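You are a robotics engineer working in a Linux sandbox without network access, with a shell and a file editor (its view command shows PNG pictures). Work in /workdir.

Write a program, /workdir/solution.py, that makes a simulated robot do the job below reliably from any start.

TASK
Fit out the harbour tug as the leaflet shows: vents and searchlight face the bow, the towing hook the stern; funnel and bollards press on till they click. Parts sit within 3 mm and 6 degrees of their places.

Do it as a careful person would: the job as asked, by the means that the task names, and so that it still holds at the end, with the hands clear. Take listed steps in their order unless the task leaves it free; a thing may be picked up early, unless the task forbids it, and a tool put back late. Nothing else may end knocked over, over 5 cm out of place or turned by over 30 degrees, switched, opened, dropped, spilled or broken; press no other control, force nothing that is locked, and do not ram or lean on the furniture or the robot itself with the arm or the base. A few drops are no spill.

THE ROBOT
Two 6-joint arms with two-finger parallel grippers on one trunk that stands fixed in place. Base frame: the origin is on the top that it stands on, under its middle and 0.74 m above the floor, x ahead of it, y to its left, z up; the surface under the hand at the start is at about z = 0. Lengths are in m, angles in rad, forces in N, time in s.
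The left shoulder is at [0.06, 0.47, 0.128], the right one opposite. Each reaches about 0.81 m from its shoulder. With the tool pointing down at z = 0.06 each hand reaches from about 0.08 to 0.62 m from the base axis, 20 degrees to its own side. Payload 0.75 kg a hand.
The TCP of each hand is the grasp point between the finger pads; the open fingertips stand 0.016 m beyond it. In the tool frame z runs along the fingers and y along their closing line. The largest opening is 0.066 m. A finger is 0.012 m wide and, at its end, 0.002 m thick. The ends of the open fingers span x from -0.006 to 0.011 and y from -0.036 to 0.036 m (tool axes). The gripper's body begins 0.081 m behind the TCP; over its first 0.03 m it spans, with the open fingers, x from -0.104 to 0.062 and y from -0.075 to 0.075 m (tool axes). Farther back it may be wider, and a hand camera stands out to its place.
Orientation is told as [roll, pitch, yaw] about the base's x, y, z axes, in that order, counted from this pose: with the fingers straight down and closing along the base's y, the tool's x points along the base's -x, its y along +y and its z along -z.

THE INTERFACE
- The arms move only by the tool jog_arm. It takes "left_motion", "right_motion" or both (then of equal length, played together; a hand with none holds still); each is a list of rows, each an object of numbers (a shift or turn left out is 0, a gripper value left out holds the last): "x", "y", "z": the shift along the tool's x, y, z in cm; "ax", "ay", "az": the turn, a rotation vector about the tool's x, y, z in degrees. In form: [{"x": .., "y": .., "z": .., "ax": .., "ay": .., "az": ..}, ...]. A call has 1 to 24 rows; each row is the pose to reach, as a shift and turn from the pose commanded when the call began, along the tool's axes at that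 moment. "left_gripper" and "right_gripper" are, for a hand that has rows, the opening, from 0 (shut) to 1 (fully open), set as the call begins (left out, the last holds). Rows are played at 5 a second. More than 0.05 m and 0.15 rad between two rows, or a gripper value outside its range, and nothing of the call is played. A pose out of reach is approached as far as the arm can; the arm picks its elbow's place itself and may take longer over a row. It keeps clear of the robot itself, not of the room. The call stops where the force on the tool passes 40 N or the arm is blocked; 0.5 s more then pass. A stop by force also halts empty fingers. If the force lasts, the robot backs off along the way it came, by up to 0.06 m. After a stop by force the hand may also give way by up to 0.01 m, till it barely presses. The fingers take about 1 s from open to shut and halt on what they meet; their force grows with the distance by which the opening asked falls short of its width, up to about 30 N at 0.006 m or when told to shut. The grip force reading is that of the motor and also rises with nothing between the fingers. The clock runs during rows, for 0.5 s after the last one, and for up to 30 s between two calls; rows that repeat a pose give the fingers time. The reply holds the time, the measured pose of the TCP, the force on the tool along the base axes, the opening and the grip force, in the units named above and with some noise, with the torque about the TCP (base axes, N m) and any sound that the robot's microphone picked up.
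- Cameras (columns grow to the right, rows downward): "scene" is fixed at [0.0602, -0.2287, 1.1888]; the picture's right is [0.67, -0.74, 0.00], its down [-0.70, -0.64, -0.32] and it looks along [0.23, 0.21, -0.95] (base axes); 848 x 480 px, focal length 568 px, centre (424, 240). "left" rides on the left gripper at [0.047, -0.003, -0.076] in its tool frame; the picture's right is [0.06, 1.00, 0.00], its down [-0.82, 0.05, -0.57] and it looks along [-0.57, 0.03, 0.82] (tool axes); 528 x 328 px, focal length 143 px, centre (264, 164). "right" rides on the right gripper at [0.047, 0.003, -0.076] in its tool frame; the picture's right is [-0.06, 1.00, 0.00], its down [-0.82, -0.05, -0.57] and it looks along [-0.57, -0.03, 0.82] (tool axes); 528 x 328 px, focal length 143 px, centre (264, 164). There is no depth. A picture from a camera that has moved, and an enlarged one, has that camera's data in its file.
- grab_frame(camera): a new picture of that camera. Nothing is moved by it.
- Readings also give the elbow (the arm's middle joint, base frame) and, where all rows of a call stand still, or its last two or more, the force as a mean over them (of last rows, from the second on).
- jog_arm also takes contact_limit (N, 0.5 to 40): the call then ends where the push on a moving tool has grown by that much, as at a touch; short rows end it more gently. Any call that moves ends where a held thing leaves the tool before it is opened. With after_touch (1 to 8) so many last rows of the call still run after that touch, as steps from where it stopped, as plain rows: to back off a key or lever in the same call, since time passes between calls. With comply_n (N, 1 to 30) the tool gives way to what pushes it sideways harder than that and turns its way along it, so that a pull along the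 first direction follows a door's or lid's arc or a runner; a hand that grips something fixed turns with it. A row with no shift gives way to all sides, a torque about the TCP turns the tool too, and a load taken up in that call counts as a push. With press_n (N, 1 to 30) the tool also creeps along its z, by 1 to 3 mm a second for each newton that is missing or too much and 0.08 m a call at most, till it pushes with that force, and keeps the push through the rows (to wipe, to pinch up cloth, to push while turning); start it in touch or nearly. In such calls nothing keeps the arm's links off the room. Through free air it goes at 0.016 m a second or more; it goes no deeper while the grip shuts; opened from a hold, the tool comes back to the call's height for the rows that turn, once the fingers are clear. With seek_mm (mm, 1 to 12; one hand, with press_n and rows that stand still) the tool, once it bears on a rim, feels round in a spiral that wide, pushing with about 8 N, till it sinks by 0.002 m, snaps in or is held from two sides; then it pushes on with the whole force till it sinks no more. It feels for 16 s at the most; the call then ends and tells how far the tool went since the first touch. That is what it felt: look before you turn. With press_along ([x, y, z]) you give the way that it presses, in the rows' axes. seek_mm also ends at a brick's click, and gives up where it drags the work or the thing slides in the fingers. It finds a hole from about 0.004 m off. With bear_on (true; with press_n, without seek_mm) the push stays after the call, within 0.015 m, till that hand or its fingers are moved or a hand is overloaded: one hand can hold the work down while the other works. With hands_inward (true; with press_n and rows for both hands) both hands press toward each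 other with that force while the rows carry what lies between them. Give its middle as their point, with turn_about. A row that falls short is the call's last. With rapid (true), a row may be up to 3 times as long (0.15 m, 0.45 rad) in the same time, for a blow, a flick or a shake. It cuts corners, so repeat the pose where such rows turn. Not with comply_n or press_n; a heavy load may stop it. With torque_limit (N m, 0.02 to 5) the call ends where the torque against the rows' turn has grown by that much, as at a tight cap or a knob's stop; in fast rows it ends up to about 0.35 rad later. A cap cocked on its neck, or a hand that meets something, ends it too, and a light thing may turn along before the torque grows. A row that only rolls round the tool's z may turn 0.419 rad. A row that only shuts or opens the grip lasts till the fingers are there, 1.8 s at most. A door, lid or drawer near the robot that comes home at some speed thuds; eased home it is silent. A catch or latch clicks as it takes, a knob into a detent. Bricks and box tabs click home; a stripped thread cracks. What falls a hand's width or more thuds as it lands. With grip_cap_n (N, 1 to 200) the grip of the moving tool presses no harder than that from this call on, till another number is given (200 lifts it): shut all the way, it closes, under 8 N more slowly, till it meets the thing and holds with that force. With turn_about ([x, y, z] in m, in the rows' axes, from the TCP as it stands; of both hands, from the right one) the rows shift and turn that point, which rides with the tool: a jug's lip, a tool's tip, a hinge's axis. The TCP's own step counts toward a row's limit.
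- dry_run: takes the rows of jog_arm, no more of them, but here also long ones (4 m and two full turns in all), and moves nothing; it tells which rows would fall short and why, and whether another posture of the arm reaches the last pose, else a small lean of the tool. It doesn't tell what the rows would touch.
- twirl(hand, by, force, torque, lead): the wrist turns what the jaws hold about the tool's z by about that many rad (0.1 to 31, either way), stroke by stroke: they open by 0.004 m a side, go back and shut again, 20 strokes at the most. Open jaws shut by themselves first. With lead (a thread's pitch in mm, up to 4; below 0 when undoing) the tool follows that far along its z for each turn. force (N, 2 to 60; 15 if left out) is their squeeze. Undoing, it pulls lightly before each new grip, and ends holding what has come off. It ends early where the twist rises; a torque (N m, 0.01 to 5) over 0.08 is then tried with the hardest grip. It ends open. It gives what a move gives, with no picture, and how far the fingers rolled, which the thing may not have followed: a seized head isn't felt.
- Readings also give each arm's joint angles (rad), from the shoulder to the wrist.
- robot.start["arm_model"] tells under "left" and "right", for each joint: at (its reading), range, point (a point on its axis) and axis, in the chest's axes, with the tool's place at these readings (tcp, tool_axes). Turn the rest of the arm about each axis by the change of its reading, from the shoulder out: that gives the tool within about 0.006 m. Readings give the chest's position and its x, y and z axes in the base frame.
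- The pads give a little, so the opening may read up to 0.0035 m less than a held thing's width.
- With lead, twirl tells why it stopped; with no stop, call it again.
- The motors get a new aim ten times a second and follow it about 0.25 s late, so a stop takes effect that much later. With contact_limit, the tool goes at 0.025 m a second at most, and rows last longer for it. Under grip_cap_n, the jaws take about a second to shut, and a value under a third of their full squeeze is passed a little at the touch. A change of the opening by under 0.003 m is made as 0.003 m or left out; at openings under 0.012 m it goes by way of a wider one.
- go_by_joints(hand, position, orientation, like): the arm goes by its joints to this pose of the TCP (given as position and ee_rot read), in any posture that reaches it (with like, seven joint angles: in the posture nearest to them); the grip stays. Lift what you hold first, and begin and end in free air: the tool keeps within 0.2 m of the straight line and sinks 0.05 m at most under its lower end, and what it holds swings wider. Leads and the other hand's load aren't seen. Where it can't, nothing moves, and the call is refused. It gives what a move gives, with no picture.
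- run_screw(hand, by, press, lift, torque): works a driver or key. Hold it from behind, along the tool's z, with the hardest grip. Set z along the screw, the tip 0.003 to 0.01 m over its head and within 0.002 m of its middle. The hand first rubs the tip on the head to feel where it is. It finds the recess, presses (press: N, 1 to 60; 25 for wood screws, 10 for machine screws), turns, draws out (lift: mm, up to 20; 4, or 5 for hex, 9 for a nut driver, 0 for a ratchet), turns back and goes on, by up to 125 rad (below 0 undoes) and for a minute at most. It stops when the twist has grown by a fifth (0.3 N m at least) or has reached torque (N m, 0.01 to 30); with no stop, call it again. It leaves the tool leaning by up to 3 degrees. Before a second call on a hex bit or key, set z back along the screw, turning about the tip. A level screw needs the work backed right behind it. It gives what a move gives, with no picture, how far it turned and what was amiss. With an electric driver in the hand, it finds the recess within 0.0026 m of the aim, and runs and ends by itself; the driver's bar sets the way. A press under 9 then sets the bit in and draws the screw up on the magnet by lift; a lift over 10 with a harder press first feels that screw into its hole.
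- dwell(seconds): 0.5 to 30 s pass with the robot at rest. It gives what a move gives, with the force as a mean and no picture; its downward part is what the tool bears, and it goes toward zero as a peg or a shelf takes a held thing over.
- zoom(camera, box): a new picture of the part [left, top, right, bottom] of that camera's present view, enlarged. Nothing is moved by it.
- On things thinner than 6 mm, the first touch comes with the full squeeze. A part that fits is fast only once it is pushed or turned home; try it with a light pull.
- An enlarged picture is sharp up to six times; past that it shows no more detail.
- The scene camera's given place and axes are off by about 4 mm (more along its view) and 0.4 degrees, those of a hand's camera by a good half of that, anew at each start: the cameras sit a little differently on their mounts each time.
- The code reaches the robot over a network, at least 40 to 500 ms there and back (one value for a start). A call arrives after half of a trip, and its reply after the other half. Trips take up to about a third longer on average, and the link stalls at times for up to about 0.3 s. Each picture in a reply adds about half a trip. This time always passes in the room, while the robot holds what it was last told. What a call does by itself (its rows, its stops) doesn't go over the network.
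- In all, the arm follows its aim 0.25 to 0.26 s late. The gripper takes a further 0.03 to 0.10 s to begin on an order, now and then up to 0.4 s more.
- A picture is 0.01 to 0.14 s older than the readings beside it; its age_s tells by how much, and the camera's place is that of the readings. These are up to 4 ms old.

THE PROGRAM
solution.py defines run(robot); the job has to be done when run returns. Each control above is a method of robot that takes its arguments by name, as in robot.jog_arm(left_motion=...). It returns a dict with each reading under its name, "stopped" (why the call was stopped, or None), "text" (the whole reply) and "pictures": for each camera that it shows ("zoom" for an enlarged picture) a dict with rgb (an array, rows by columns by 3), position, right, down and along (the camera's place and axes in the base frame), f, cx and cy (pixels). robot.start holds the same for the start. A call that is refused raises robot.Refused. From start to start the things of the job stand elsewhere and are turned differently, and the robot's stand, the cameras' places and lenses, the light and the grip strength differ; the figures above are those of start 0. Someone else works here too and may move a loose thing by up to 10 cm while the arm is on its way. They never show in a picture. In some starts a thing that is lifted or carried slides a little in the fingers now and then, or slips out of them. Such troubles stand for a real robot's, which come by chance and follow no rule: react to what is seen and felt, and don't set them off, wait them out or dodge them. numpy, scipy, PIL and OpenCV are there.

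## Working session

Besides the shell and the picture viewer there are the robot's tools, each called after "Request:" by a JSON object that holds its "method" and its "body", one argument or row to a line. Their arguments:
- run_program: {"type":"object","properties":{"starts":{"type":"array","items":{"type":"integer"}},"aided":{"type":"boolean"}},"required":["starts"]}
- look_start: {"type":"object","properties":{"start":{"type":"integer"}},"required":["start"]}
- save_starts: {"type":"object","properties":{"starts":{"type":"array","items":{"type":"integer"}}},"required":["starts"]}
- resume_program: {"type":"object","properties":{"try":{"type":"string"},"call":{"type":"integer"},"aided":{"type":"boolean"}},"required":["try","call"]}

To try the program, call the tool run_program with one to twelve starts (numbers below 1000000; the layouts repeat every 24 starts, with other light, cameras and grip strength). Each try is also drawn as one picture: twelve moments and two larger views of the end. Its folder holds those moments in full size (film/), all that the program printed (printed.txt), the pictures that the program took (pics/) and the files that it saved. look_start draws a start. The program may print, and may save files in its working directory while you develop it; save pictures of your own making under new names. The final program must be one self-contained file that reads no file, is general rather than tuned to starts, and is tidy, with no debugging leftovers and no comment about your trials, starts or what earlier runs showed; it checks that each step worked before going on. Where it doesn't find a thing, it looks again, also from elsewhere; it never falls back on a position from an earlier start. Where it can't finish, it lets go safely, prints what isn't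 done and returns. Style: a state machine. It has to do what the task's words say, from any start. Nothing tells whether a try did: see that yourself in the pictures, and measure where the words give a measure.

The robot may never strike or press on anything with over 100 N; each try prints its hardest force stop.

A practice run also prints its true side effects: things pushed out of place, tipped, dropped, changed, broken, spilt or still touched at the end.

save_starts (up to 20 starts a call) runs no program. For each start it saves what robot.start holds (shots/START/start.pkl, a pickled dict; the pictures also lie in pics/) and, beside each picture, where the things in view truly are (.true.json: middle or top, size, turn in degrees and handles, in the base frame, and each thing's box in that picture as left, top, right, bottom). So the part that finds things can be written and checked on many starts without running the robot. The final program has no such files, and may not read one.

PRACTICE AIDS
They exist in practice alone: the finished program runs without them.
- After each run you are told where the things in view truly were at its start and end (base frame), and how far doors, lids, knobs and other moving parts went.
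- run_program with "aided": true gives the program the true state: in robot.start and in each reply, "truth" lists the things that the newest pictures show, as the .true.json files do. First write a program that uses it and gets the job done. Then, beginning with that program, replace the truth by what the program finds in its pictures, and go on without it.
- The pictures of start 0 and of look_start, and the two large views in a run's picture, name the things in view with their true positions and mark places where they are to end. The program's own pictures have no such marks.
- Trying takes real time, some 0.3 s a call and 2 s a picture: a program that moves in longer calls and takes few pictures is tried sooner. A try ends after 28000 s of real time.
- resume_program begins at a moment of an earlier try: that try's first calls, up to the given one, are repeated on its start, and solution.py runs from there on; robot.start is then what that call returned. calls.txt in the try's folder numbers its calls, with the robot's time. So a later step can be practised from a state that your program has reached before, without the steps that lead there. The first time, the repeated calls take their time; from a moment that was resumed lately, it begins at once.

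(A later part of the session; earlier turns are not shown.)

View /workdir/t_end2.png

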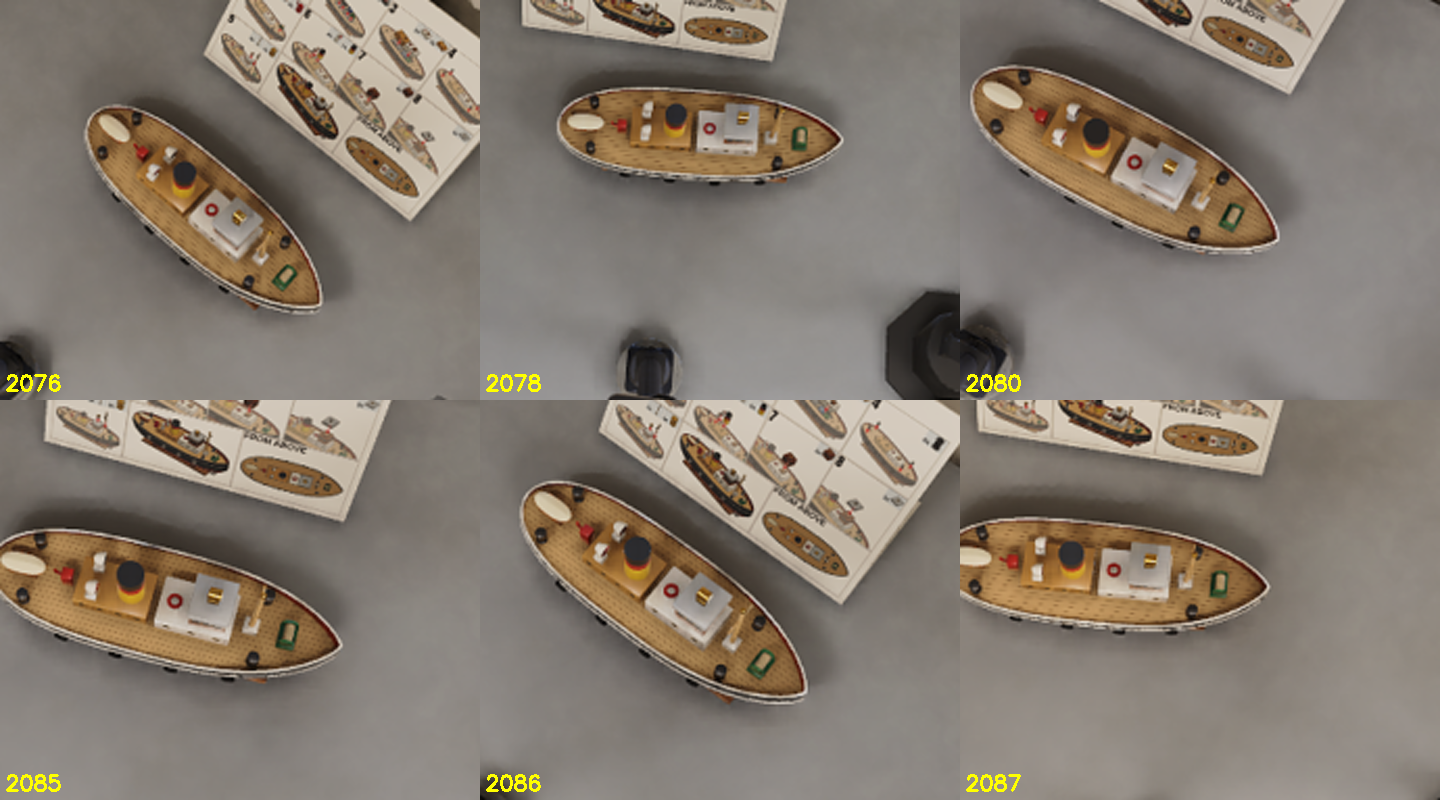

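View /workdir/t_slips.png

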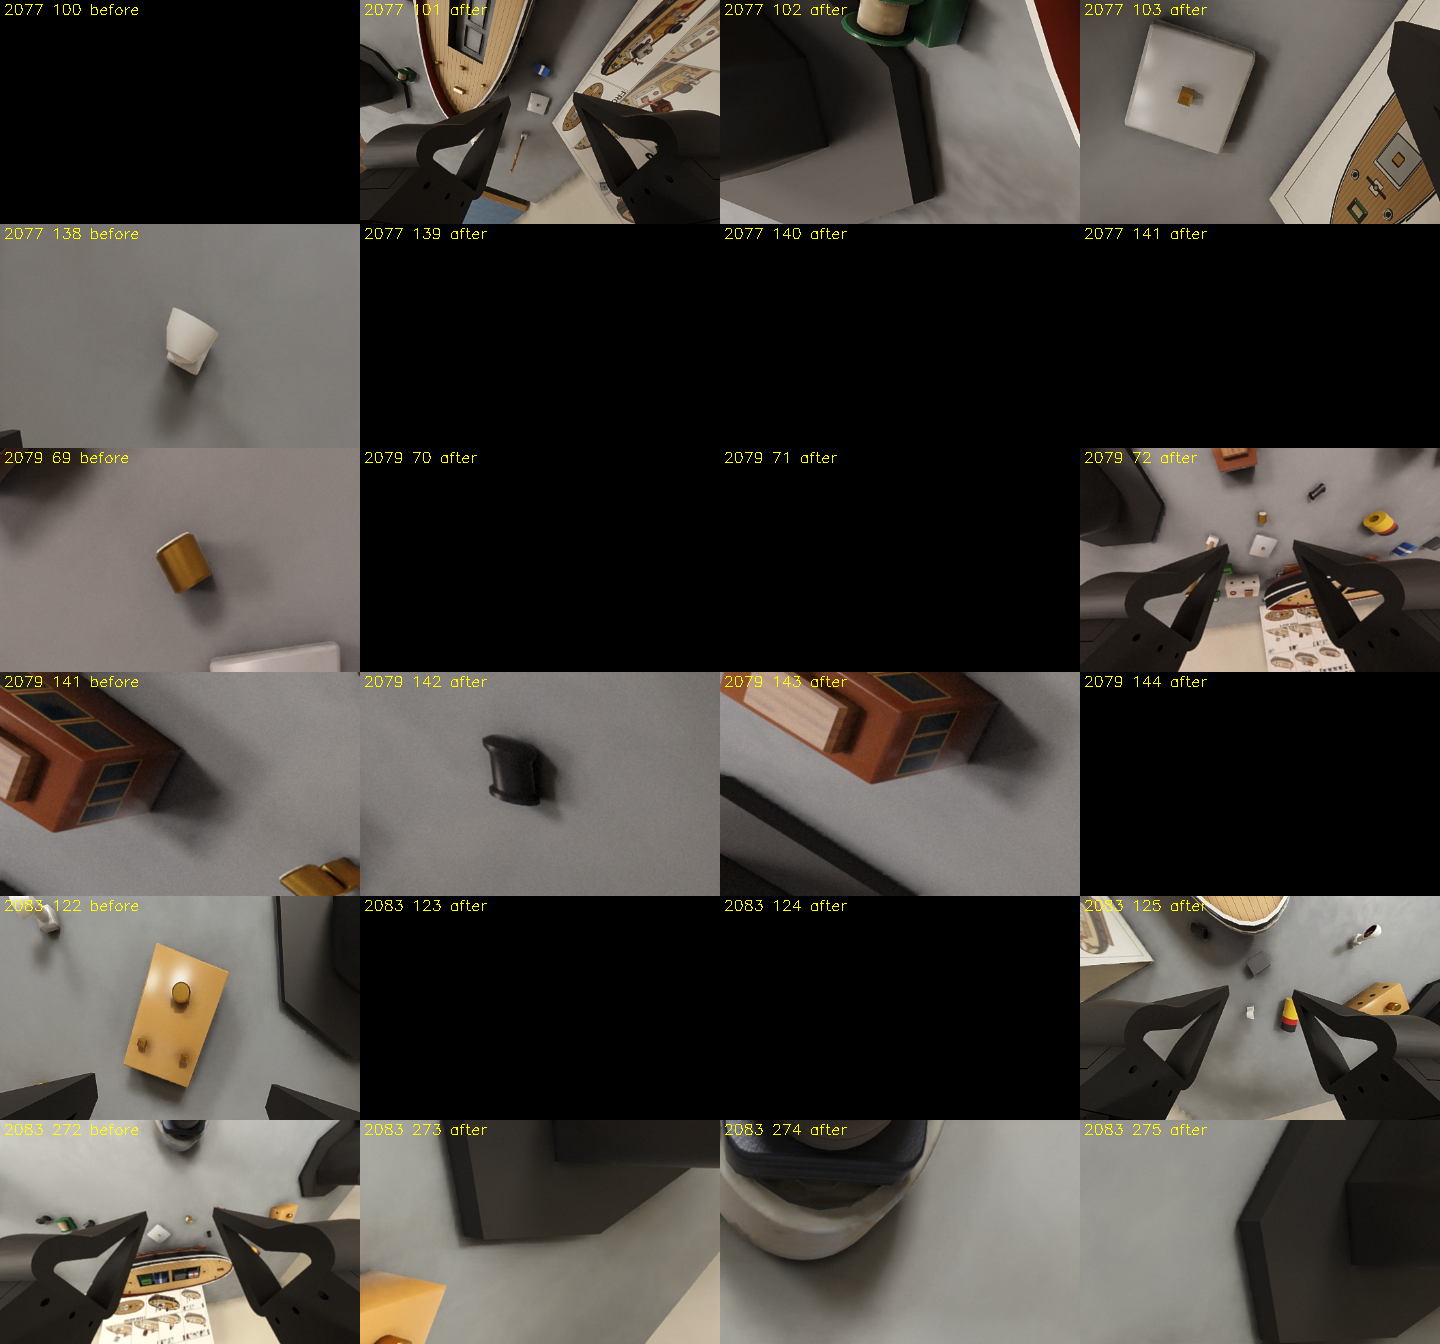

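```bash
cd /workdir && cat > /tmp/m.py <<'EOF'
import glob, cv2, numpy as np, os, sys
rows=[]
for d in sorted(glob.glob(f'runs/{sys.argv[1]}_start*')):
    calls=[l.split() for l in open(d+'/calls.txt')]
    pics=[int(w[0]) for w in calls if w[-1] in('zoom','grab_frame')]
    for w in calls:
        if w[-1]=='dwell':
            n=int(w[0]); row=[]
            for k in [p for p in pics if p<n][-2:]+[p for p in pics if p>n][:3]:
                f=glob.glob(f'{d}/pics/{k:03d}_*.png')
                im=cv2.resize(cv2.imread(f[0]),(340,212)) if f else np.zeros((212,340,3),np.uint8)
                cv2.putText(im,f'{d[-4:]} {k} '+('before' if k<n else 'after'),(3,14),0,.5,(0,255,255),1); row.append(im)
            rows.append(np.hstack(row))
cv2.imwrite('t_slips.png',np.vstack(rows))
EOF
python3 /tmp/m.py 059
```

```text
(no output)
```

View /workdir/t_slips.png

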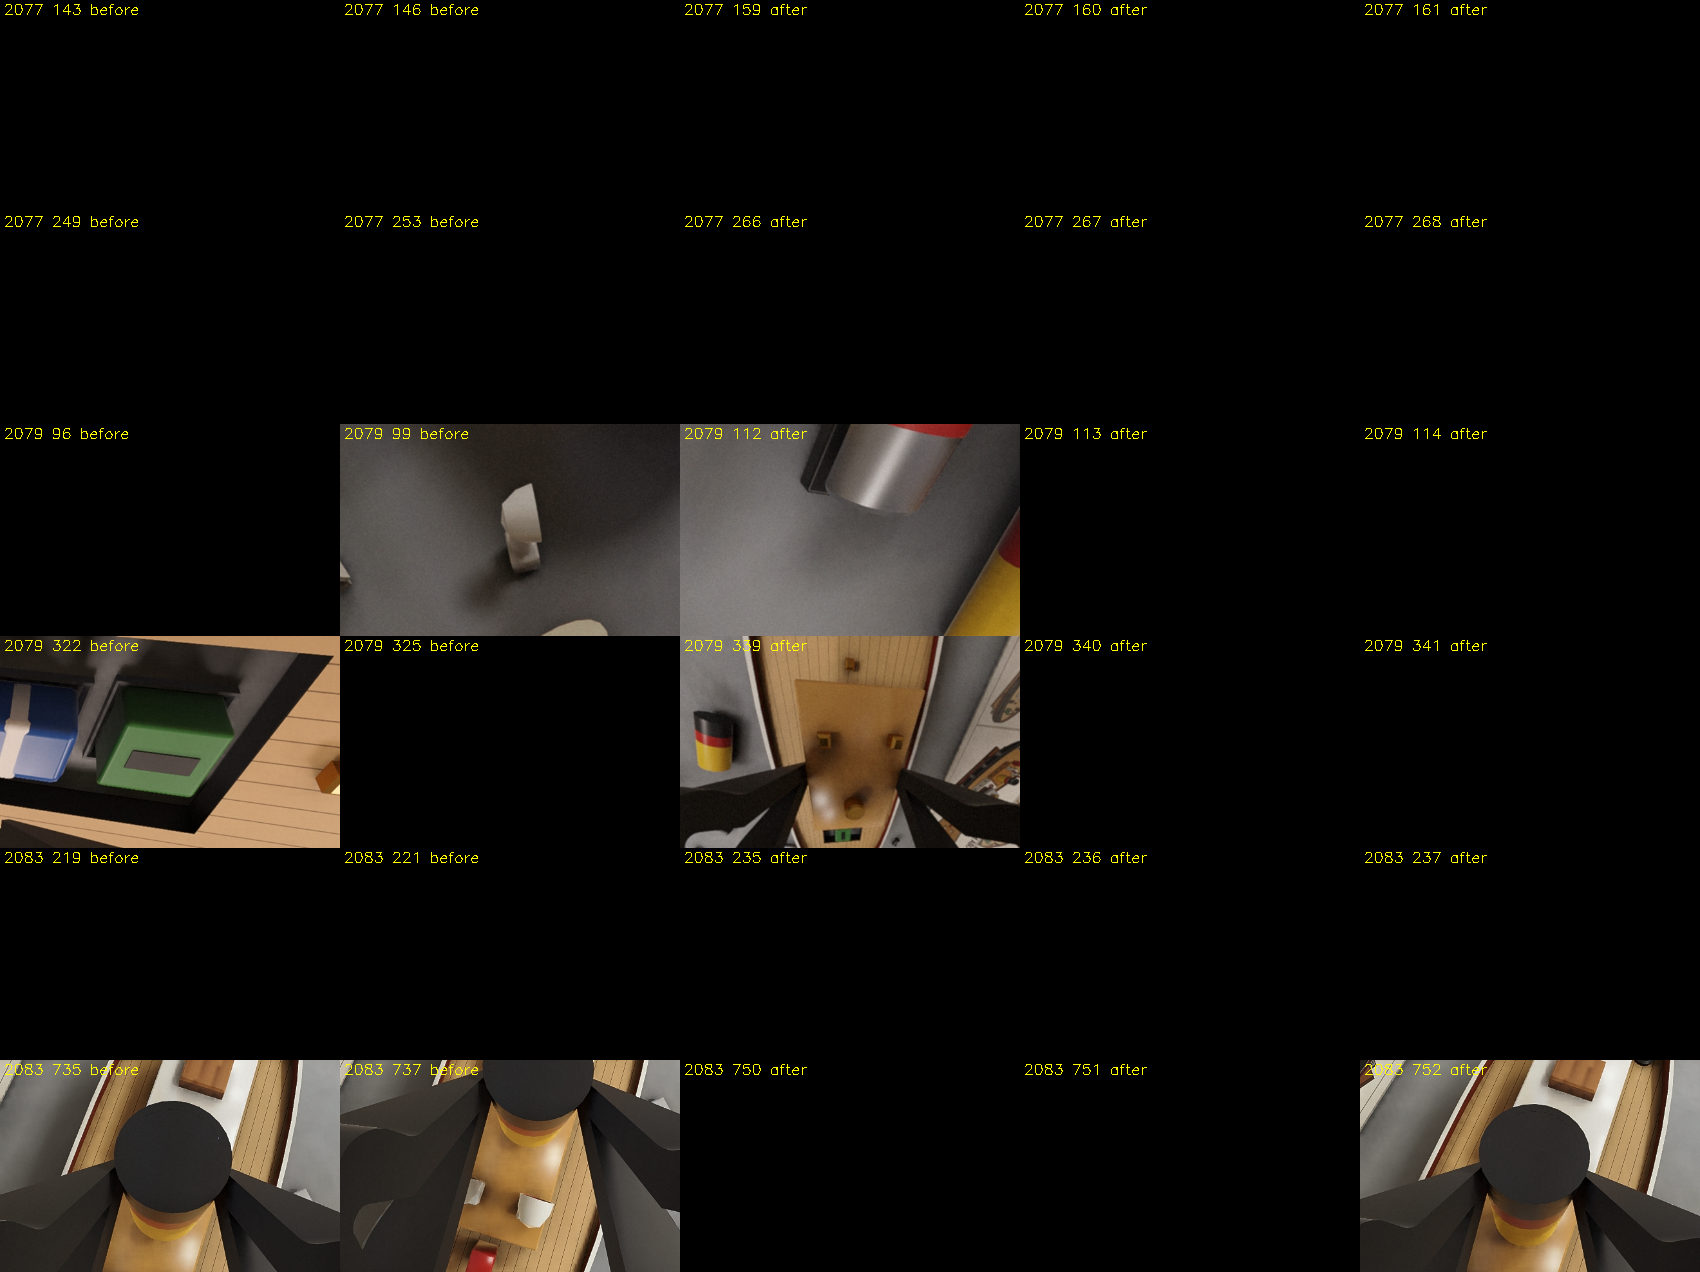

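```bash
cd /workdir && cat > dev/slips.py <<'EOF'
import glob, cv2, numpy as np, os, sys
rows=[]
for d in sorted(glob.glob(f'runs/{sys.argv[1]}_start*')):
    calls=[l.split() for l in open(d+'/calls.txt')]
    pics=[int(w[0]) for w in calls if w[-1] in('zoom','grab_frame')]
    files=sorted(glob.glob(d+'/pics/*.png'),key=lambda f:int(os.path.basename(f).split('_')[0]))[3:]
    assert len(files)==len(pics)
    F=dict(zip(pics,files))
    for w in calls:
        if w[-1]=='dwell':
            n=int(w[0]); row=[]
            for k in [p for p in pics if p<n][-1:]+[p for p in pics if p>n][:4]:
                im=cv2.resize(cv2.imread(F[k]),(340,212))
                cv2.putText(im,f'{d[-4:]} {k} '+('before' if k<n else 'after'),(3,14),0,.5,(0,255,255),1); row.append(im)
            rows.append(np.hstack(row))
cv2.imwrite('t_slips.png',np.vstack(rows)); print(len(rows))
EOF
python3 dev/slips.py 059
```

```text
6
```

View /workdir/t_slips.png

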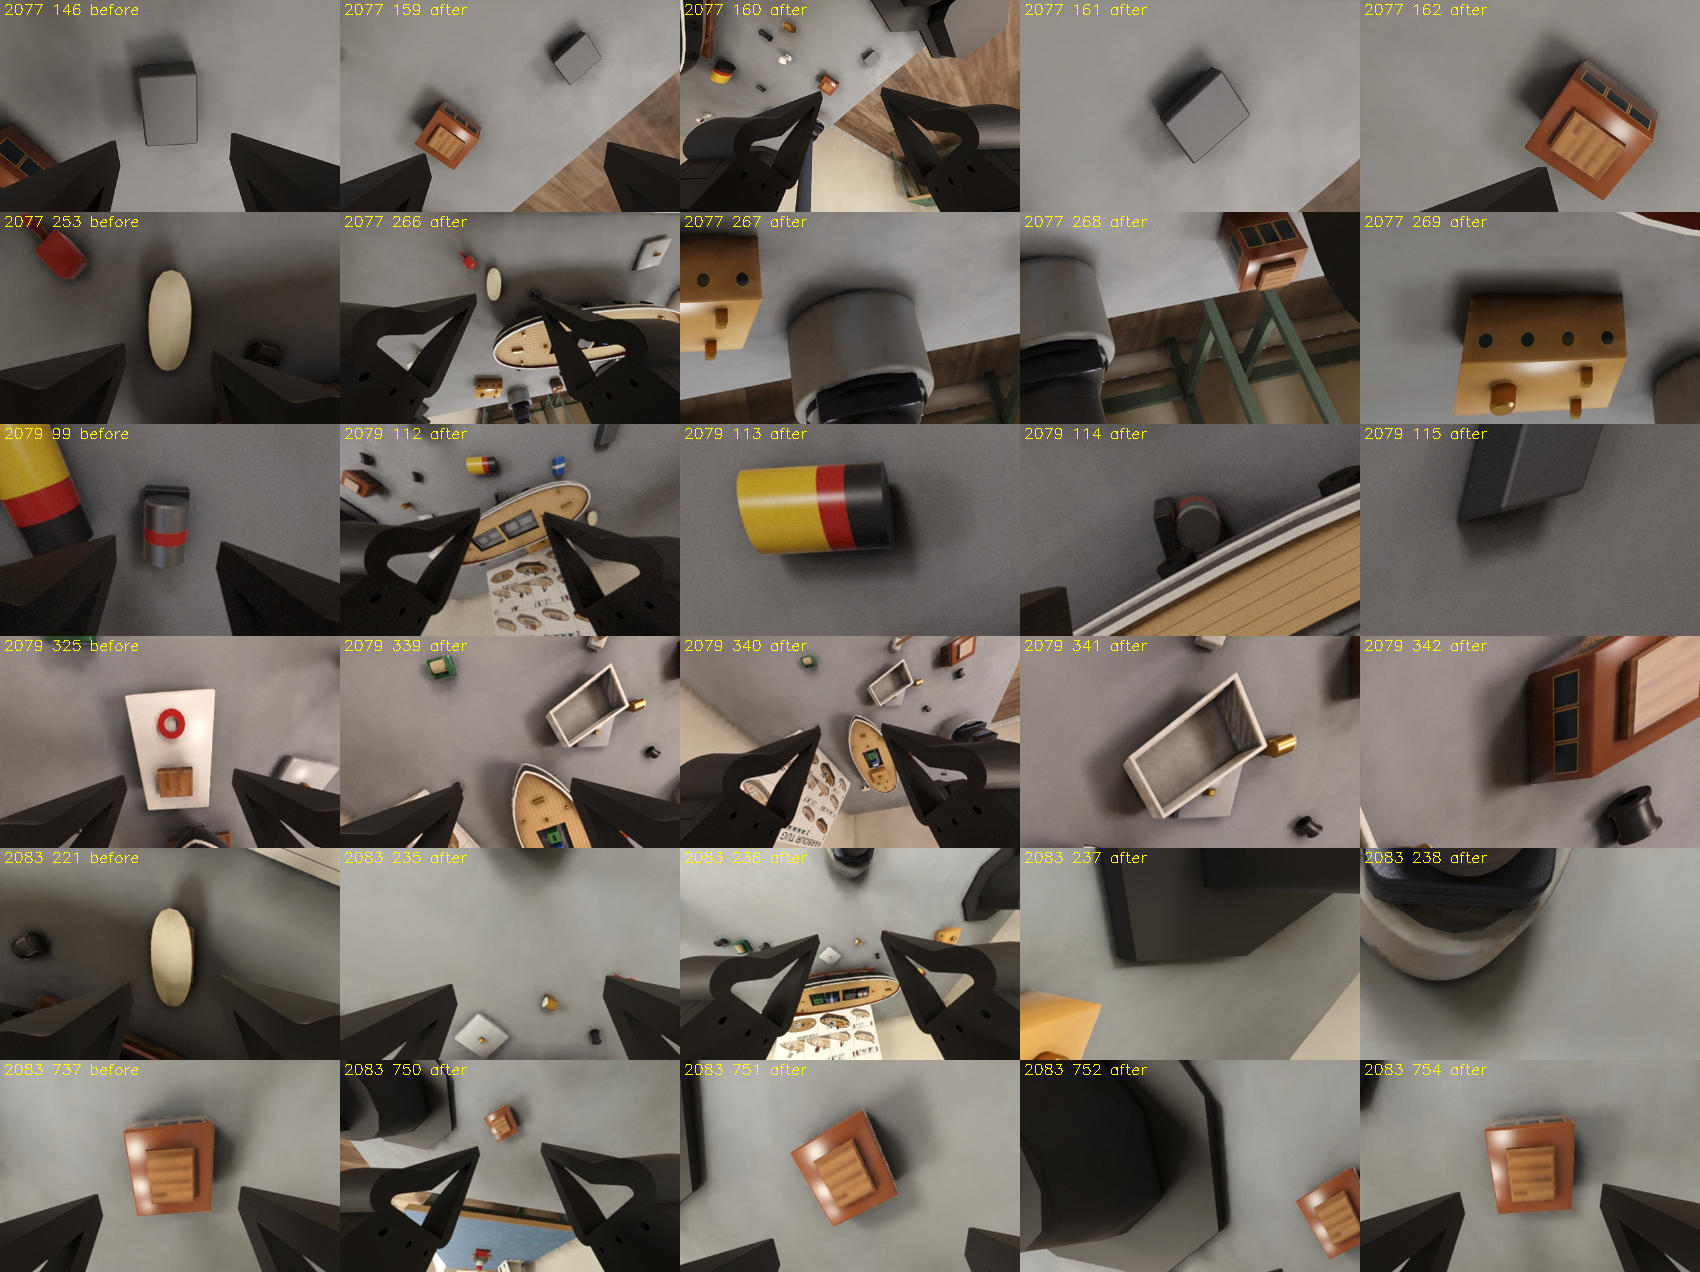

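Request:
{"method": "run_program", "body": {
  "starts": [2088,2089,2090,2091,2092,2093,2094,2095,2096,2097,2098,2099]
}}

```text
start 2088: the program ran to its end; ended at 1102 s after 734 calls; force stops 0; side effects: none; picture: runs/060_start2088/film.png
truly, at the start (base frame, m): ballast weight middle [0.018, 0.192, 0.011], turned -165.0 degrees; drive motor middle [0.306, 0.299, 0.014], turned -124.0 degrees; battery pack middle [0.329, -0.242, 0.013], turned 24.0 degrees; radio receiver middle [0.201, 0.097, 0.011], turned -62.0 degrees; engine casing middle [0.361, 0.419, 0.023], turned 109.0 degrees; cowl vent middle [0.075, 0.16, 0.021], turned -115.0 degrees; cowl vent middle [0.468, 0.276, 0.021], turned -164.0 degrees; deckhouse middle [0.553, -0.135, 0.025], turned -80.0 degrees; wheelhouse middle [0.54, -0.327, 0.02], turned -83.0 degrees; wheelhouse roof middle [0.331, -0.337, 0.01], turned 64.0 degrees; tug searchlight middle [0.018, -0.122, 0.013], turned -94.0 degrees; mast middle [0.463, 0.027, 0.065], turned 172.0 degrees; anchor winch middle [0.205, -0.109, 0.015], turned 132.0 degrees; towing post middle [0.526, 0.217, 0.014], turned -101.0 degrees; lifeboat middle [0.524, 0.418, 0.013], turned -30.0 degrees; funnel middle [0.169, 0.249, 0.016], turned 69.0 degrees
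truly, at the end (base frame, m): drive motor middle [0.37, 0.13, 0.078], turned -90.0 degrees; engine casing middle [0.37, 0.108, 0.087], turned -90.0 degrees; cowl vent middle [0.389, 0.131, 0.121], turned -90.0 degrees; cowl vent middle [0.353, 0.131, 0.121], turned -90.0 degrees; deckhouse middle [0.37, 0.007, 0.089], turned -90.0 degrees; wheelhouse middle [0.37, -0.009, 0.126], turned 90.0 degrees; wheelhouse roof middle [0.37, -0.009, 0.15], turned -90.0 degrees; tug searchlight middle [0.37, -0.01, 0.164], turned -90.0 degrees; mast middle [0.37, -0.06, 0.143], turned -90.0 degrees; anchor winch middle [0.37, -0.105, 0.093], turned -90.0 degrees; towing post middle [0.37, 0.174, 0.092], turned -90.0 degrees; lifeboat middle [0.37, 0.225, 0.091], turned -90.0 degrees; funnel middle [0.37, 0.088, 0.131], turned -165.0 degrees; deck bollard middle [0.41, -0.072, 0.089], turned -165.0 degrees; deck bollard middle [0.407, 0.215, 0.089], turned 176.0 degrees; deck bollard middle [0.33, -0.072, 0.089], turned -41.0 degrees
The tug is fitted out.

start 2089: the program ran to its end; ended at 1056 s after 827 calls; force stops 0; side effects: none; picture: runs/060_start2089/film.png
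truly, at the start (base frame, m): ballast weight middle [0.21, 0.341, 0.011], turned 164.0 degrees; drive motor middle [0.057, 0.148, 0.014], turned 134.0 degrees; battery pack middle [0.483, 0.123, 0.013], turned 29.0 degrees; radio receiver middle [0.287, 0.1, 0.011], turned -126.0 degrees; engine casing middle [0.414, 0.354, 0.023], turned 121.0 degrees; cowl vent middle [0.264, 0.341, 0.021], turned -173.0 degrees; cowl vent middle [0.099, 0.348, 0.021], turned 92.0 degrees; deckhouse middle [0.345, -0.263, 0.025], turned -85.0 degrees; wheelhouse middle [0.208, -0.11, 0.02], turned -124.0 degrees; wheelhouse roof middle [0.179, -0.309, 0.01], turned 26.0 degrees; tug searchlight middle [0.22, -0.022, 0.013], turned 93.0 degrees; mast middle [0.552, -0.3, 0.065], turned 1.0 degrees; anchor winch middle [0.429, -0.186, 0.015], turned 47.0 degrees; towing post middle [0.496, -0.016, 0.014], turned -146.0 degrees; lifeboat middle [0.228, 0.248, 0.013], turned 137.0 degrees; funnel middle [0.489, 0.043, 0.016], turned 155.0 degrees
truly, at the end (base frame, m): drive motor middle [0.37, 0.13, 0.078], turned -90.0 degrees; battery pack middle [0.37, 0.029, 0.077], turned 91.0 degrees; engine casing middle [0.37, 0.109, 0.087], turned -90.0 degrees; cowl vent middle [0.388, 0.132, 0.121], turned -90.0 degrees; cowl vent middle [0.352, 0.132, 0.121], turned -90.0 degrees; deckhouse middle [0.369, 0.007, 0.089], turned -90.0 degrees; wheelhouse middle [0.37, -0.009, 0.126], turned 90.0 degrees; wheelhouse roof middle [0.37, -0.009, 0.15], turned -90.0 degrees; tug searchlight middle [0.37, -0.01, 0.164], turned -90.0 degrees; mast middle [0.37, -0.06, 0.143], turned -90.0 degrees; anchor winch middle [0.37, -0.105, 0.093], turned 90.0 degrees; towing post middle [0.37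, 0.174, 0.092], turned -90.0 degrees; lifeboat middle [0.37, 0.225, 0.091], turned -90.0 degrees; funnel middle [0.37, 0.089, 0.131], turned -146.0 degrees; deck bollard middle [0.41, -0.072, 0.089], turned 139.0 degrees; deck bollard middle [0.333, 0.215, 0.089], turned 20.0 degrees
The tug is fitted out.

start 2090: the program ran to its end; ended at 1056 s after 783 calls; force stops 0; side effects: none; picture: runs/060_start2090/film.png
truly, at the start (base frame, m): ballast weight middle [0.125, -0.012, 0.011], turned 100.0 degrees; drive motor middle [0.274, 0.407, 0.014], turned 7.0 degrees; battery pack middle [0.496, -0.105, 0.013], turned 117.0 degrees; radio receiver middle [0.167, -0.349, 0.011], turned 153.0 degrees; engine casing middle [0.463, 0.346, 0.023], turned -39.0 degrees; cowl vent middle [0.491, 0.14, 0.021], turned -39.0 degrees; cowl vent middle [0.495, 0.21, 0.021], turned 157.0 degrees; deckhouse middle [0.493, 0.005, 0.025], turned -13.0 degrees; wheelhouse middle [0.259, -0.357, 0.02], turned -151.0 degrees; wheelhouse roof middle [0.211, -0.203, 0.01], turned 91.0 degrees; tug searchlight middle [0.203, -0.097, 0.013], turned 109.0 degrees; mast middle [0.448, -0.222, 0.065], turned -137.0 degrees; anchor winch middle [0.094, -0.159, 0.015], turned -4.0 degrees; towing post middle [0.154, 0.321, 0.014], turned 54.0 degrees; lifeboat middle [0.2, -0.045, 0.013], turned -150.0 degrees; funnel middle [0.252, 0.264, 0.016], turned 148.0 degrees
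truly, at the end (base frame, m): ballast weight middle [0.37, 0.088, 0.075], turned 90.0 degrees; drive motor middle [0.37, 0.13, 0.078], turned -90.0 degrees; engine casing middle [0.37, 0.108, 0.087], turned -90.0 degrees; cowl vent middle [0.352, 0.131, 0.121], turned -90.0 degrees; cowl vent middle [0.388, 0.131, 0.121], turned -89.0 degrees; deckhouse middle [0.37, 0.007, 0.089], turned -90.0 degrees; wheelhouse middle [0.369, -0.008, 0.126], turned 90.0 degrees; wheelhouse roof middle [0.369, -0.009, 0.15], turned -90.0 degrees; tug searchlight middle [0.369, -0.009, 0.164], turned -90.0 degrees; mast middle [0.37, -0.06, 0.143], turned 90.0 degrees; anchor winch middle [0.37, -0.105, 0.093], turned -90.0 degrees; towing post middle [0.37, 0.174, 0.092], turned -90.0 degrees; lifeboat middle [0.37, 0.225, 0.091], turned -90.0 degrees; funnel middle [0.37, 0.088, 0.131], turned -137.0 degrees; deck bollard middle [0.333, 0.215, 0.089], turned 155.0 degrees; deck bollard middle [0.33, -0.072, 0.089], turned -34.0 degrees
The tug is fitted out.

start 2091: the program ran to its end; ended at 1385 s after 979 calls; force stops 0; side effects: none; picture: runs/060_start2091/film.png
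truly, at the start (base frame, m): ballast weight middle [0.126, -0.041, 0.011], turned 2.0 degrees; drive motor middle [0.334, 0.391, 0.014], turned -112.0 degrees; battery pack middle [0.254, -0.283, 0.013], turned -47.0 degrees; radio receiver middle [0.207, 0.166, 0.011], turned -1.0 degrees; engine casing middle [0.133, 0.069, 0.023], turned 71.0 degrees; cowl vent middle [0.271, 0.173, 0.021], turned 54.0 degrees; cowl vent middle [0.39, 0.397, 0.021], turned -38.0 degrees; deckhouse middle [0.567, -0.317, 0.025], turned 107.0 degrees; wheelhouse middle [0.124, -0.124, 0.02], turned 12.0 degrees; wheelhouse roof middle [0.254, -0.036, 0.01], turned 88.0 degrees; tug searchlight middle [0.491, -0.192, 0.013], turned -92.0 degrees; mast middle [0.365, -0.206, 0.065], turned -151.0 degrees; anchor winch middle [0.504, -0.14, 0.015], turned 140.0 degrees; towing post middle [0.27, 0.126, 0.014], turned -21.0 degrees; lifeboat middle [0.09, 0.341, 0.013], turned 33.0 degrees; funnel middle [0.477, 0.124, 0.016], turned 153.0 degrees
truly, at the end (base frame, m): ballast weight middle [0.37, 0.088, 0.075], turned 90.0 degrees; radio receiver middle [0.37, -0.013, 0.075], turned -90.0 degrees; engine casing middle [0.37, 0.108, 0.087], turned -90.0 degrees; cowl vent middle [0.352, 0.131, 0.121], turned -90.0 degrees; cowl vent middle [0.388, 0.131, 0.121], turned -90.0 degrees; deckhouse middle [0.37, 0.007, 0.089], turned -90.0 degrees; wheelhouse middle [0.37, -0.009, 0.126], turned 90.0 degrees; wheelhouse roof middle [0.37, -0.009, 0.15], turned 90.0 degrees; tug searchlight middle [0.37, -0.01, 0.164], turned -90.0 degrees; mast middle [0.37, -0.06, 0.143], turned 94.0 degrees; anchor winch middle [0.37, -0.105, 0.093], turned -90.0 degrees; towing post middle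 [0.37, 0.174, 0.092], turned -89.0 degrees; lifeboat middle [0.37, 0.225, 0.091], turned 90.0 degrees; funnel middle [0.37, 0.088, 0.131], turned 133.0 degrees; deck bollard middle [0.407, 0.215, 0.089], turned -174.0 degrees; deck bollard middle [0.333, 0.215, 0.089], turned 173.0 degrees
The tug is fitted out.

start 2092: the program ran to its end; ended at 1069 s after 892 calls; force stops 0; side effects: none; picture: runs/060_start2092/film.png
truly, at the start (base frame, m): ballast weight middle [0.394, 0.202, 0.011], turned 71.0 degrees; drive motor middle [0.277, 0.121, 0.014], turned -36.0 degrees; battery pack middle [0.467, -0.208, 0.013], turned 88.0 degrees; radio receiver middle [0.094, -0.175, 0.011], turned -145.0 degrees; engine casing middle [0.073, 0.104, 0.023], turned 171.0 degrees; cowl vent middle [0.469, 0.05, 0.021], turned 103.0 degrees; cowl vent middle [0.445, 0.191, 0.021], turned 67.0 degrees; deckhouse middle [0.121, -0.029, 0.025], turned -27.0 degrees; wheelhouse middle [0.435, -0.307, 0.02], turned -98.0 degrees; wheelhouse roof middle [0.582, -0.312, 0.01], turned 170.0 degrees; tug searchlight middle [0.421, -0.412, 0.013], turned -96.0 degrees; mast middle [0.336, -0.325, 0.065], turned 173.0 degrees; anchor winch middle [0.235, -0.12, 0.015], turned -180.0 degrees; towing post middle [0.193, 0.183, 0.014], turned 68.0 degrees; lifeboat middle [0.272, 0.333, 0.013], turned 82.0 degrees; funnel middle [0.467, 0.263, 0.016], turned 43.0 degrees
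truly, at the end (base frame, m): ballast weight middle [0.37, -0.012, 0.075], turned 90.0 degrees; drive motor middle [0.37, 0.029, 0.078], turned 90.0 degrees; radio receiver middle [0.37, -0.113, 0.075], turned -90.0 degrees; engine casing middle [0.37, 0.009, 0.087], turned -90.0 degrees; cowl vent middle [0.387, 0.033, 0.121], turned -90.0 degrees; cowl vent middle [0.352, 0.032, 0.121], turned -90.0 degrees; deckhouse middle [0.37, -0.092, 0.089], turned -90.0 degrees; wheelhouse middle [0.37, -0.108, 0.126], turned -90.0 degrees; wheelhouse roof middle [0.37, -0.108, 0.15], turned -90.0 degrees; tug searchlight middle [0.37, -0.108, 0.164], turned -90.0 degrees; mast middle [0.37, -0.16, 0.143], turned 90.0 degrees; anchor winch middle [0.37, -0.205, 0.093], turned 90.0 degrees; towing post middle [0.37, 0.074, 0.092], turned -88.0 degrees; lifeboat middle [0.37, 0.125, 0.091], turned -90.0 degrees; funnel middle [0.37, -0.011, 0.131], turned 102.0 degrees; deck bollard middle [0.407, 0.115, 0.089], turned -175.0 degrees
The tug is fitted out.

start 2093: the program ran to its end; ended at 1246 s after 800 calls; force stops 1, the hardest at 48 N; side effects: none; picture: runs/060_start2093/film.png
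truly, at the start (base frame, m): ballast weight middle [0.157, -0.073, 0.011], turned -103.0 degrees; drive motor middle [0.35, 0.221, 0.014], turned 114.0 degrees; battery pack middle [0.208, 0.014, 0.013], turned -19.0 degrees; radio receiver middle [0.223, -0.073, 0.011], turned 62.0 degrees; engine casing middle [0.445, 0.07, 0.023], turned -19.0 degrees; cowl vent middle [0.293, 0.262, 0.021], turned -63.0 degrees; cowl vent middle [0.046, 0.12, 0.021], turned -10.0 degrees; deckhouse middle [0.078, -0.279, 0.025], turned 69.0 degrees; wheelhouse middle [0.303, -0.481, 0.02], turned 23.0 degrees; wheelhouse roof middle [0.434, -0.249, 0.01], turned 34.0 degrees; tug searchlight middle [0.091, -0.047, 0.013], turned 166.0 degrees; mast middle [0.268, -0.317, 0.065], turned -152.0 degrees; anchor winch middle [0.241, -0.254, 0.015], turned -22.0 degrees; towing post middle [0.221, -0.125, 0.014], turned -34.0 degrees; lifeboat middle [0.088, 0.187, 0.013], turned -151.0 degrees; funnel middle [0.193, 0.171, 0.016], turned 10.0 degrees
truly, at the end (base frame, m): drive motor middle [0.32, 0.03, 0.078], turned 90.0 degrees; engine casing middle [0.32, 0.008, 0.087], turned -90.0 degrees; cowl vent middle [0.339, 0.032, 0.121], turned -90.0 degrees; cowl vent middle [0.302, 0.032, 0.121], turned -90.0 degrees; deckhouse middle [0.32, -0.093, 0.089], turned -90.0 degrees; wheelhouse middle [0.32, -0.109, 0.126], turned 90.0 degrees; wheelhouse roof middle [0.32, -0.109, 0.15], turned -90.0 degrees; tug searchlight middle [0.32, -0.109, 0.164], turned -90.0 degrees; mast middle [0.32, -0.16, 0.143], turned -90.0 degrees; anchor winch middle [0.32, -0.205, 0.093], turned -90.0 degrees; towing post middle [0.32, 0.074, 0.092], turned -90.0 degrees; lifeboat middle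 [0.32, 0.125, 0.091], turned 90.0 degrees; funnel middle [0.32, -0.012, 0.131], turned -155.0 degrees; deck bollard middle [0.28, -0.172, 0.089], turned -180.0 degrees; deck bollard middle [0.36, -0.172, 0.089], turned -146.0 degrees; deck bollard middle [0.357, 0.115, 0.089], turned -174.0 degrees
The tug is fitted out.

start 2094: the program ran to its end; ended at 1268 s after 876 calls; force stops 0; side effects: none; picture: runs/060_start2094/film.png
truly, at the start (base frame, m): ballast weight middle [0.128, 0.272, 0.011], turned 76.0 degrees; drive motor middle [0.168, -0.005, 0.014], turned 3.0 degrees; battery pack middle [0.443, -0.191, 0.013], turned 131.0 degrees; radio receiver middle [0.249, 0.21, 0.011], turned -141.0 degrees; engine casing middle [0.259, 0.353, 0.023], turned -167.0 degrees; cowl vent middle [0.429, 0.235, 0.021], turned -15.0 degrees; cowl vent middle [0.082, -0.01, 0.021], turned -39.0 degrees; deckhouse middle [0.47, -0.329, 0.025], turned -35.0 degrees; wheelhouse middle [0.436, -0.081, 0.02], turned -172.0 degrees; wheelhouse roof middle [-0.022, -0.203, 0.01], turned -76.0 degrees; tug searchlight middle [0.19, 0.045, 0.013], turned 6.0 degrees; mast middle [0.249, -0.269, 0.065], turned 14.0 degrees; anchor winch middle [0.13, -0.242, 0.015], turned -169.0 degrees; towing post middle [0.238, -0.124, 0.014], turned 102.0 degrees; lifeboat middle [0.179, 0.16, 0.013], turned 139.0 degrees; funnel middle [0.431, 0.125, 0.016], turned 2.0 degrees
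truly, at the end (base frame, m): ballast weight middle [0.32, 0.038, 0.075], turned 90.0 degrees; engine casing middle [0.32, 0.058, 0.087], turned -90.0 degrees; cowl vent middle [0.338, 0.082, 0.121], turned -90.0 degrees; cowl vent middle [0.302, 0.082, 0.121], turned -91.0 degrees; deckhouse middle [0.32, -0.043, 0.089], turned -90.0 degrees; wheelhouse middle [0.32, -0.059, 0.126], turned -90.0 degrees; wheelhouse roof middle [0.32, -0.059, 0.15], turned 90.0 degrees; tug searchlight middle [0.32, -0.059, 0.164], turned -90.0 degrees; mast middle [0.32, -0.11, 0.143], turned 90.0 degrees; anchor winch middle [0.32, -0.155, 0.093], turned 90.0 degrees; towing post middle [0.32, 0.124, 0.092], turned -90.0 degrees; lifeboat middle [0.32, 0.175, 0.091], turned 90.0 degrees; funnel middle [0.32, 0.038, 0.131], turned -145.0 degrees; deck bollard middle [0.357, 0.165, 0.089], turned -178.0 degrees; deck bollard middle [0.28, -0.122, 0.089], turned -13.0 degrees; deck bollard middle [0.36, -0.122, 0.089], turned -154.0 degrees
The tug is fitted out.

start 2095: the program ran to its end; ended at 1072 s after 773 calls; force stops 0; side effects: none; picture: runs/060_start2095/film.png
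truly, at the start (base frame, m): ballast weight middle [0.14, 0.234, 0.011], turned -35.0 degrees; drive motor middle [0.337, 0.423, 0.014], turned 7.0 degrees; battery pack middle [0.12, -0.15, 0.013], turned -154.0 degrees; radio receiver middle [0.088, -0.243, 0.011], turned 82.0 degrees; engine casing middle [0.286, 0.304, 0.023], turned 73.0 degrees; cowl vent middle [0.025, 0.187, 0.021], turned -28.0 degrees; cowl vent middle [0.155, 0.334, 0.021], turned -108.0 degrees; deckhouse middle [0.3, -0.248, 0.025], turned 72.0 degrees; wheelhouse middle [0.164, 0.004, 0.02], turned -56.0 degrees; wheelhouse roof middle [0.412, -0.036, 0.01], turned 115.0 degrees; tug searchlight middle [0.399, -0.243, 0.013], turned 29.0 degrees; mast middle [0.358, 0.039, 0.065], turned 44.0 degrees; anchor winch middle [0.169, -0.225, 0.015], turned 126.0 degrees; towing post middle [0.166, 0.069, 0.014], turned -125.0 degrees; lifeboat middle [0.401, 0.188, 0.013], turned 93.0 degrees; funnel middle [0.214, 0.445, 0.016], turned 0.0 degrees
truly, at the end (base frame, m): drive motor middle [0.27, 0.129, 0.078], turned -90.0 degrees; engine casing middle [0.27, 0.108, 0.087], turned -90.0 degrees; cowl vent middle [0.288, 0.132, 0.121], turned -90.0 degrees; cowl vent middle [0.252, 0.131, 0.121], turned -90.0 degrees; deckhouse middle [0.27, 0.008, 0.089], turned -90.0 degrees; wheelhouse middle [0.27, -0.008, 0.126], turned -90.0 degrees; wheelhouse roof middle [0.27, -0.008, 0.15], turned 90.0 degrees; tug searchlight middle [0.27, -0.008, 0.164], turned -90.0 degrees; mast middle [0.27, -0.06, 0.143], turned 90.0 degrees; anchor winch middle [0.27, -0.105, 0.093], turned 90.0 degrees; towing post middle [0.27, 0.174, 0.092], turned -90.0 degrees; lifeboat middle [0.27, 0.225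, 0.091], turned 90.0 degrees; funnel middle [0.27, 0.088, 0.131], turned -150.0 degrees; deck bollard middle [0.23, -0.072, 0.089], turned 19.0 degrees; deck bollard middle [0.31, -0.072, 0.089], turned 173.0 degrees; deck bollard middle [0.233, 0.215, 0.089], turned -17.0 degrees
The tug is fitted out.

start 2096: the program ran to its end; ended at 1158 s after 852 calls; force stops 0; side effects: none; picture: runs/060_start2096/film.png
truly, at the start (base frame, m): ballast weight middle [0.078, -0.078, 0.011], turned -67.0 degrees; drive motor middle [0.517, 0.038, 0.014], turned 159.0 degrees; battery pack middle [0.26, -0.082, 0.013], turned -123.0 degrees; radio receiver middle [0.239, -0.001, 0.011], turned -52.0 degrees; engine casing middle [0.395, 0.362, 0.023], turned -102.0 degrees; cowl vent middle [0.224, 0.292, 0.021], turned -137.0 degrees; cowl vent middle [0.477, 0.158, 0.021], turned 157.0 degrees; deckhouse middle [0.49, -0.063, 0.025], turned 17.0 degrees; wheelhouse middle [0.414, -0.364, 0.02], turned 37.0 degrees; wheelhouse roof middle [0.32, -0.336, 0.01], turned 136.0 degrees; tug searchlight middle [0.21, -0.194, 0.013], turned -75.0 degrees; mast middle [0.454, -0.223, 0.065], turned 89.0 degrees; anchor winch middle [0.145, -0.266, 0.015], turned -90.0 degrees; towing post middle [0.145, 0.146, 0.014], turned 61.0 degrees; lifeboat middle [0.481, 0.299, 0.013], turned -106.0 degrees; funnel middle [0.254, 0.166, 0.016], turned 2.0 degrees
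truly, at the end (base frame, m): drive motor middle [0.371, 0.079, 0.08], turned 90.0 degrees; engine casing middle [0.37, 0.058, 0.087], turned -90.0 degrees; cowl vent middle [0.388, 0.081, 0.121], turned -90.0 degrees; cowl vent middle [0.352, 0.082, 0.121], turned -90.0 degrees; deckhouse middle [0.369, -0.043, 0.089], turned -90.0 degrees; wheelhouse middle [0.369, -0.059, 0.126], turned 90.0 degrees; wheelhouse roof middle [0.37, -0.059, 0.15], turned -90.0 degrees; tug searchlight middle [0.37, -0.059, 0.164], turned -90.0 degrees; mast middle [0.37, -0.11, 0.143], turned -90.0 degrees; anchor winch middle [0.37, -0.155, 0.093], turned 90.0 degrees; towing post middle [0.37, 0.124, 0.092], turned -90.0 degrees; lifeboat middle [0.37, 0.175, 0.091], turned 90.0 degrees; funnel middle [0.37, 0.038, 0.131], turned -175.0 degrees; deck bollard middle [0.407, 0.165, 0.089], turned -155.0 degrees; deck bollard middle [0.41, -0.122, 0.089], turned -169.0 degrees; deck bollard middle [0.33, -0.122, 0.089], turned 162.0 degrees
The tug is fitted out.

start 2097: the program ran to its end; ended at 1188 s after 893 calls; force stops 0; side effects: none; picture: runs/060_start2097/film.png
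truly, at the start (base frame, m): ballast weight middle [0.233, -0.092, 0.011], turned -155.0 degrees; drive motor middle [0.397, 0.235, 0.014], turned -105.0 degrees; battery pack middle [0.189, 0.028, 0.013], turned 9.0 degrees; radio receiver middle [0.122, -0.064, 0.011], turned -125.0 degrees; engine casing middle [0.369, 0.398, 0.023], turned -41.0 degrees; cowl vent middle [0.498, 0.075, 0.021], turned 110.0 degrees; cowl vent middle [0.185, 0.128, 0.021], turned 65.0 degrees; deckhouse middle [0.425, -0.357, 0.025], turned -4.0 degrees; wheelhouse middle [0.265, 0.132, 0.02], turned -19.0 degrees; wheelhouse roof middle [0.069, -0.236, 0.01], turned 145.0 degrees; tug searchlight middle [0.324, -0.34, 0.013], turned -78.0 degrees; mast middle [0.439, -0.288, 0.065], turned -69.0 degrees; anchor winch middle [0.236, -0.252, 0.015], turned 91.0 degrees; towing post middle [0.485, -0.103, 0.014], turned 162.0 degrees; lifeboat middle [0.269, 0.322, 0.013], turned 7.0 degrees; funnel middle [0.223, 0.395, 0.016], turned 127.0 degrees
truly, at the end (base frame, m): engine casing middle [0.37, 0.058, 0.087], turned -90.0 degrees; cowl vent middle [0.388, 0.081, 0.121], turned -90.0 degrees; cowl vent middle [0.352, 0.081, 0.121], turned -91.0 degrees; deckhouse middle [0.369, -0.043, 0.089], turned -90.0 degrees; wheelhouse middle [0.37, -0.058, 0.126], turned -90.0 degrees; wheelhouse roof middle [0.37, -0.058, 0.15], turned -90.0 degrees; tug searchlight middle [0.37, -0.059, 0.164], turned -90.0 degrees; mast middle [0.37, -0.11, 0.143], turned -89.0 degrees; anchor winch middle [0.37, -0.155, 0.093], turned 90.0 degrees; towing post middle [0.37, 0.124, 0.092], turned -90.0 degrees; lifeboat middle [0.37, 0.175, 0.091], turned 90.0 degrees; funnel middle [0.37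, 0.038, 0.131], turned 164.0 degrees; deck bollard middle [0.33, -0.122, 0.089], turned -35.0 degrees; deck bollard middle [0.41, -0.122, 0.089], turned -147.0 degrees; deck bollard middle [0.333, 0.165, 0.089], turned -158.0 degrees; deck bollard middle [0.407, 0.165, 0.089], turned 166.0 degrees
The tug is fitted out.

start 2098: the program ran to its end; ended at 1330 s after 858 calls; force stops 0; side effects: none; picture: runs/060_start2098/film.png
truly, at the start (base frame, m): ballast weight middle [0.122, 0.011, 0.011], turned 130.0 degrees; drive motor middle [0.206, 0.201, 0.014], turned -110.0 degrees; battery pack middle [0.093, -0.172, 0.013], turned 50.0 degrees; radio receiver middle [0.16, -0.061, 0.011], turned -42.0 degrees; engine casing middle [0.313, 0.321, 0.023], turned -89.0 degrees; cowl vent middle [0.105, 0.18, 0.021], turned -71.0 degrees; cowl vent middle [0.213, 0.265, 0.021], turned 139.0 degrees; deckhouse middle [0.214, -0.239, 0.025], turned -124.0 degrees; wheelhouse middle [0.421, -0.064, 0.02], turned 150.0 degrees; wheelhouse roof middle [0.536, -0.248, 0.01], turned 172.0 degrees; tug searchlight middle [0.168, -0.118, 0.013], turned 102.0 degrees; mast middle [0.42, 0.024, 0.065], turned -14.0 degrees; anchor winch middle [0.026, -0.119, 0.015], turned -161.0 degrees; towing post middle [0.377, 0.132, 0.014], turned -53.0 degrees; lifeboat middle [-0.007, 0.177, 0.013], turned -156.0 degrees; funnel middle [0.367, 0.056, 0.016], turned -90.0 degrees
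truly, at the end (base frame, m): engine casing middle [0.27, 0.058, 0.087], turned -90.0 degrees; cowl vent middle [0.252, 0.081, 0.121], turned -90.0 degrees; deckhouse middle [0.27, -0.042, 0.089], turned -90.0 degrees; wheelhouse middle [0.269, -0.058, 0.126], turned -90.0 degrees; wheelhouse roof middle [0.269, -0.058, 0.15], turned 90.0 degrees; tug searchlight middle [0.269, -0.059, 0.164], turned -90.0 degrees; mast middle [0.27, -0.11, 0.143], turned -90.0 degrees; anchor winch middle [0.27, -0.155, 0.093], turned 90.0 degrees; towing post middle [0.27, 0.124, 0.092], turned -90.0 degrees; lifeboat middle [0.27, 0.175, 0.091], turned 90.0 degrees; funnel middle [0.27, 0.038, 0.131], turned -111.0 degrees; deck bollard middle [0.31, -0.122, 0.089], turned -160.0 degrees; deck bollard middle [0.307, 0.165, 0.089], turned 169.0 degrees; deck bollard middle [0.233, 0.165, 0.089], turned -128.0 degrees; deck bollard middle [0.23, -0.122, 0.089], turned -27.0 degrees
The tug is fitted out.

start 2099: the program ran to its end; ended at 1312 s after 864 calls; force stops 0; side effects: none; picture: runs/060_start2099/film.png
truly, at the start (base frame, m): ballast weight middle [0.226, 0.144, 0.011], turned -83.0 degrees; drive motor middle [0.439, 0.121, 0.014], turned -177.0 degrees; battery pack middle [0.053, -0.095, 0.013], turned -173.0 degrees; radio receiver middle [0.252, -0.448, 0.011], turned -39.0 degrees; engine casing middle [0.204, 0.275, 0.023], turned 63.0 degrees; cowl vent middle [0.207, -0.143, 0.021], turned -63.0 degrees; cowl vent middle [0.201, 0.03, 0.021], turned -102.0 degrees; deckhouse middle [0.369, -0.358, 0.025], turned 168.0 degrees; wheelhouse middle [0.142, -0.302, 0.02], turned -101.0 degrees; wheelhouse roof middle [-0.051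, -0.285, 0.01], turned -112.0 degrees; tug searchlight middle [0.232, -0.015, 0.013], turned -134.0 degrees; mast middle [0.44, -0.249, 0.065], turned -149.0 degrees; anchor winch middle [0.195, -0.201, 0.015], turned 111.0 degrees; towing post middle [0.153, -0.03, 0.014], turned -40.0 degrees; lifeboat middle [0.426, -0.001, 0.013], turned 0.0 degrees; funnel middle [0.331, 0.233, 0.016], turned 8.0 degrees
truly, at the end (base frame, m): engine casing middle [0.32, -0.042, 0.087], turned -90.0 degrees; cowl vent middle [0.302, -0.019, 0.121], turned -90.0 degrees; cowl vent middle [0.338, -0.019, 0.121], turned -90.0 degrees; deckhouse middle [0.32, -0.143, 0.089], turned -90.0 degrees; wheelhouse middle [0.32, -0.159, 0.126], turned 89.0 degrees; wheelhouse roof middle [0.321, -0.159, 0.15], turned 89.0 degrees; tug searchlight middle [0.321, -0.159, 0.164], turned -91.0 degrees; mast middle [0.32, -0.21, 0.143], turned 90.0 degrees; anchor winch middle [0.32, -0.255, 0.093], turned -90.0 degrees; towing post middle [0.32, 0.024, 0.092], turned -90.0 degrees; lifeboat middle [0.32, 0.075, 0.091], turned -90.0 degrees; funnel middle [0.32, -0.062, 0.131], turned 142.0 degrees; deck bollard middle [0.357, 0.065, 0.089], turned -154.0 degrees; deck bollard middle [0.36, -0.222, 0.089], turned 132.0 degrees; deck bollard middle [0.28, -0.222, 0.089], turned -32.0 degrees; deck bollard middle [0.283, 0.065, 0.089], turned -10.0 degrees
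The tug is fitted out.
```

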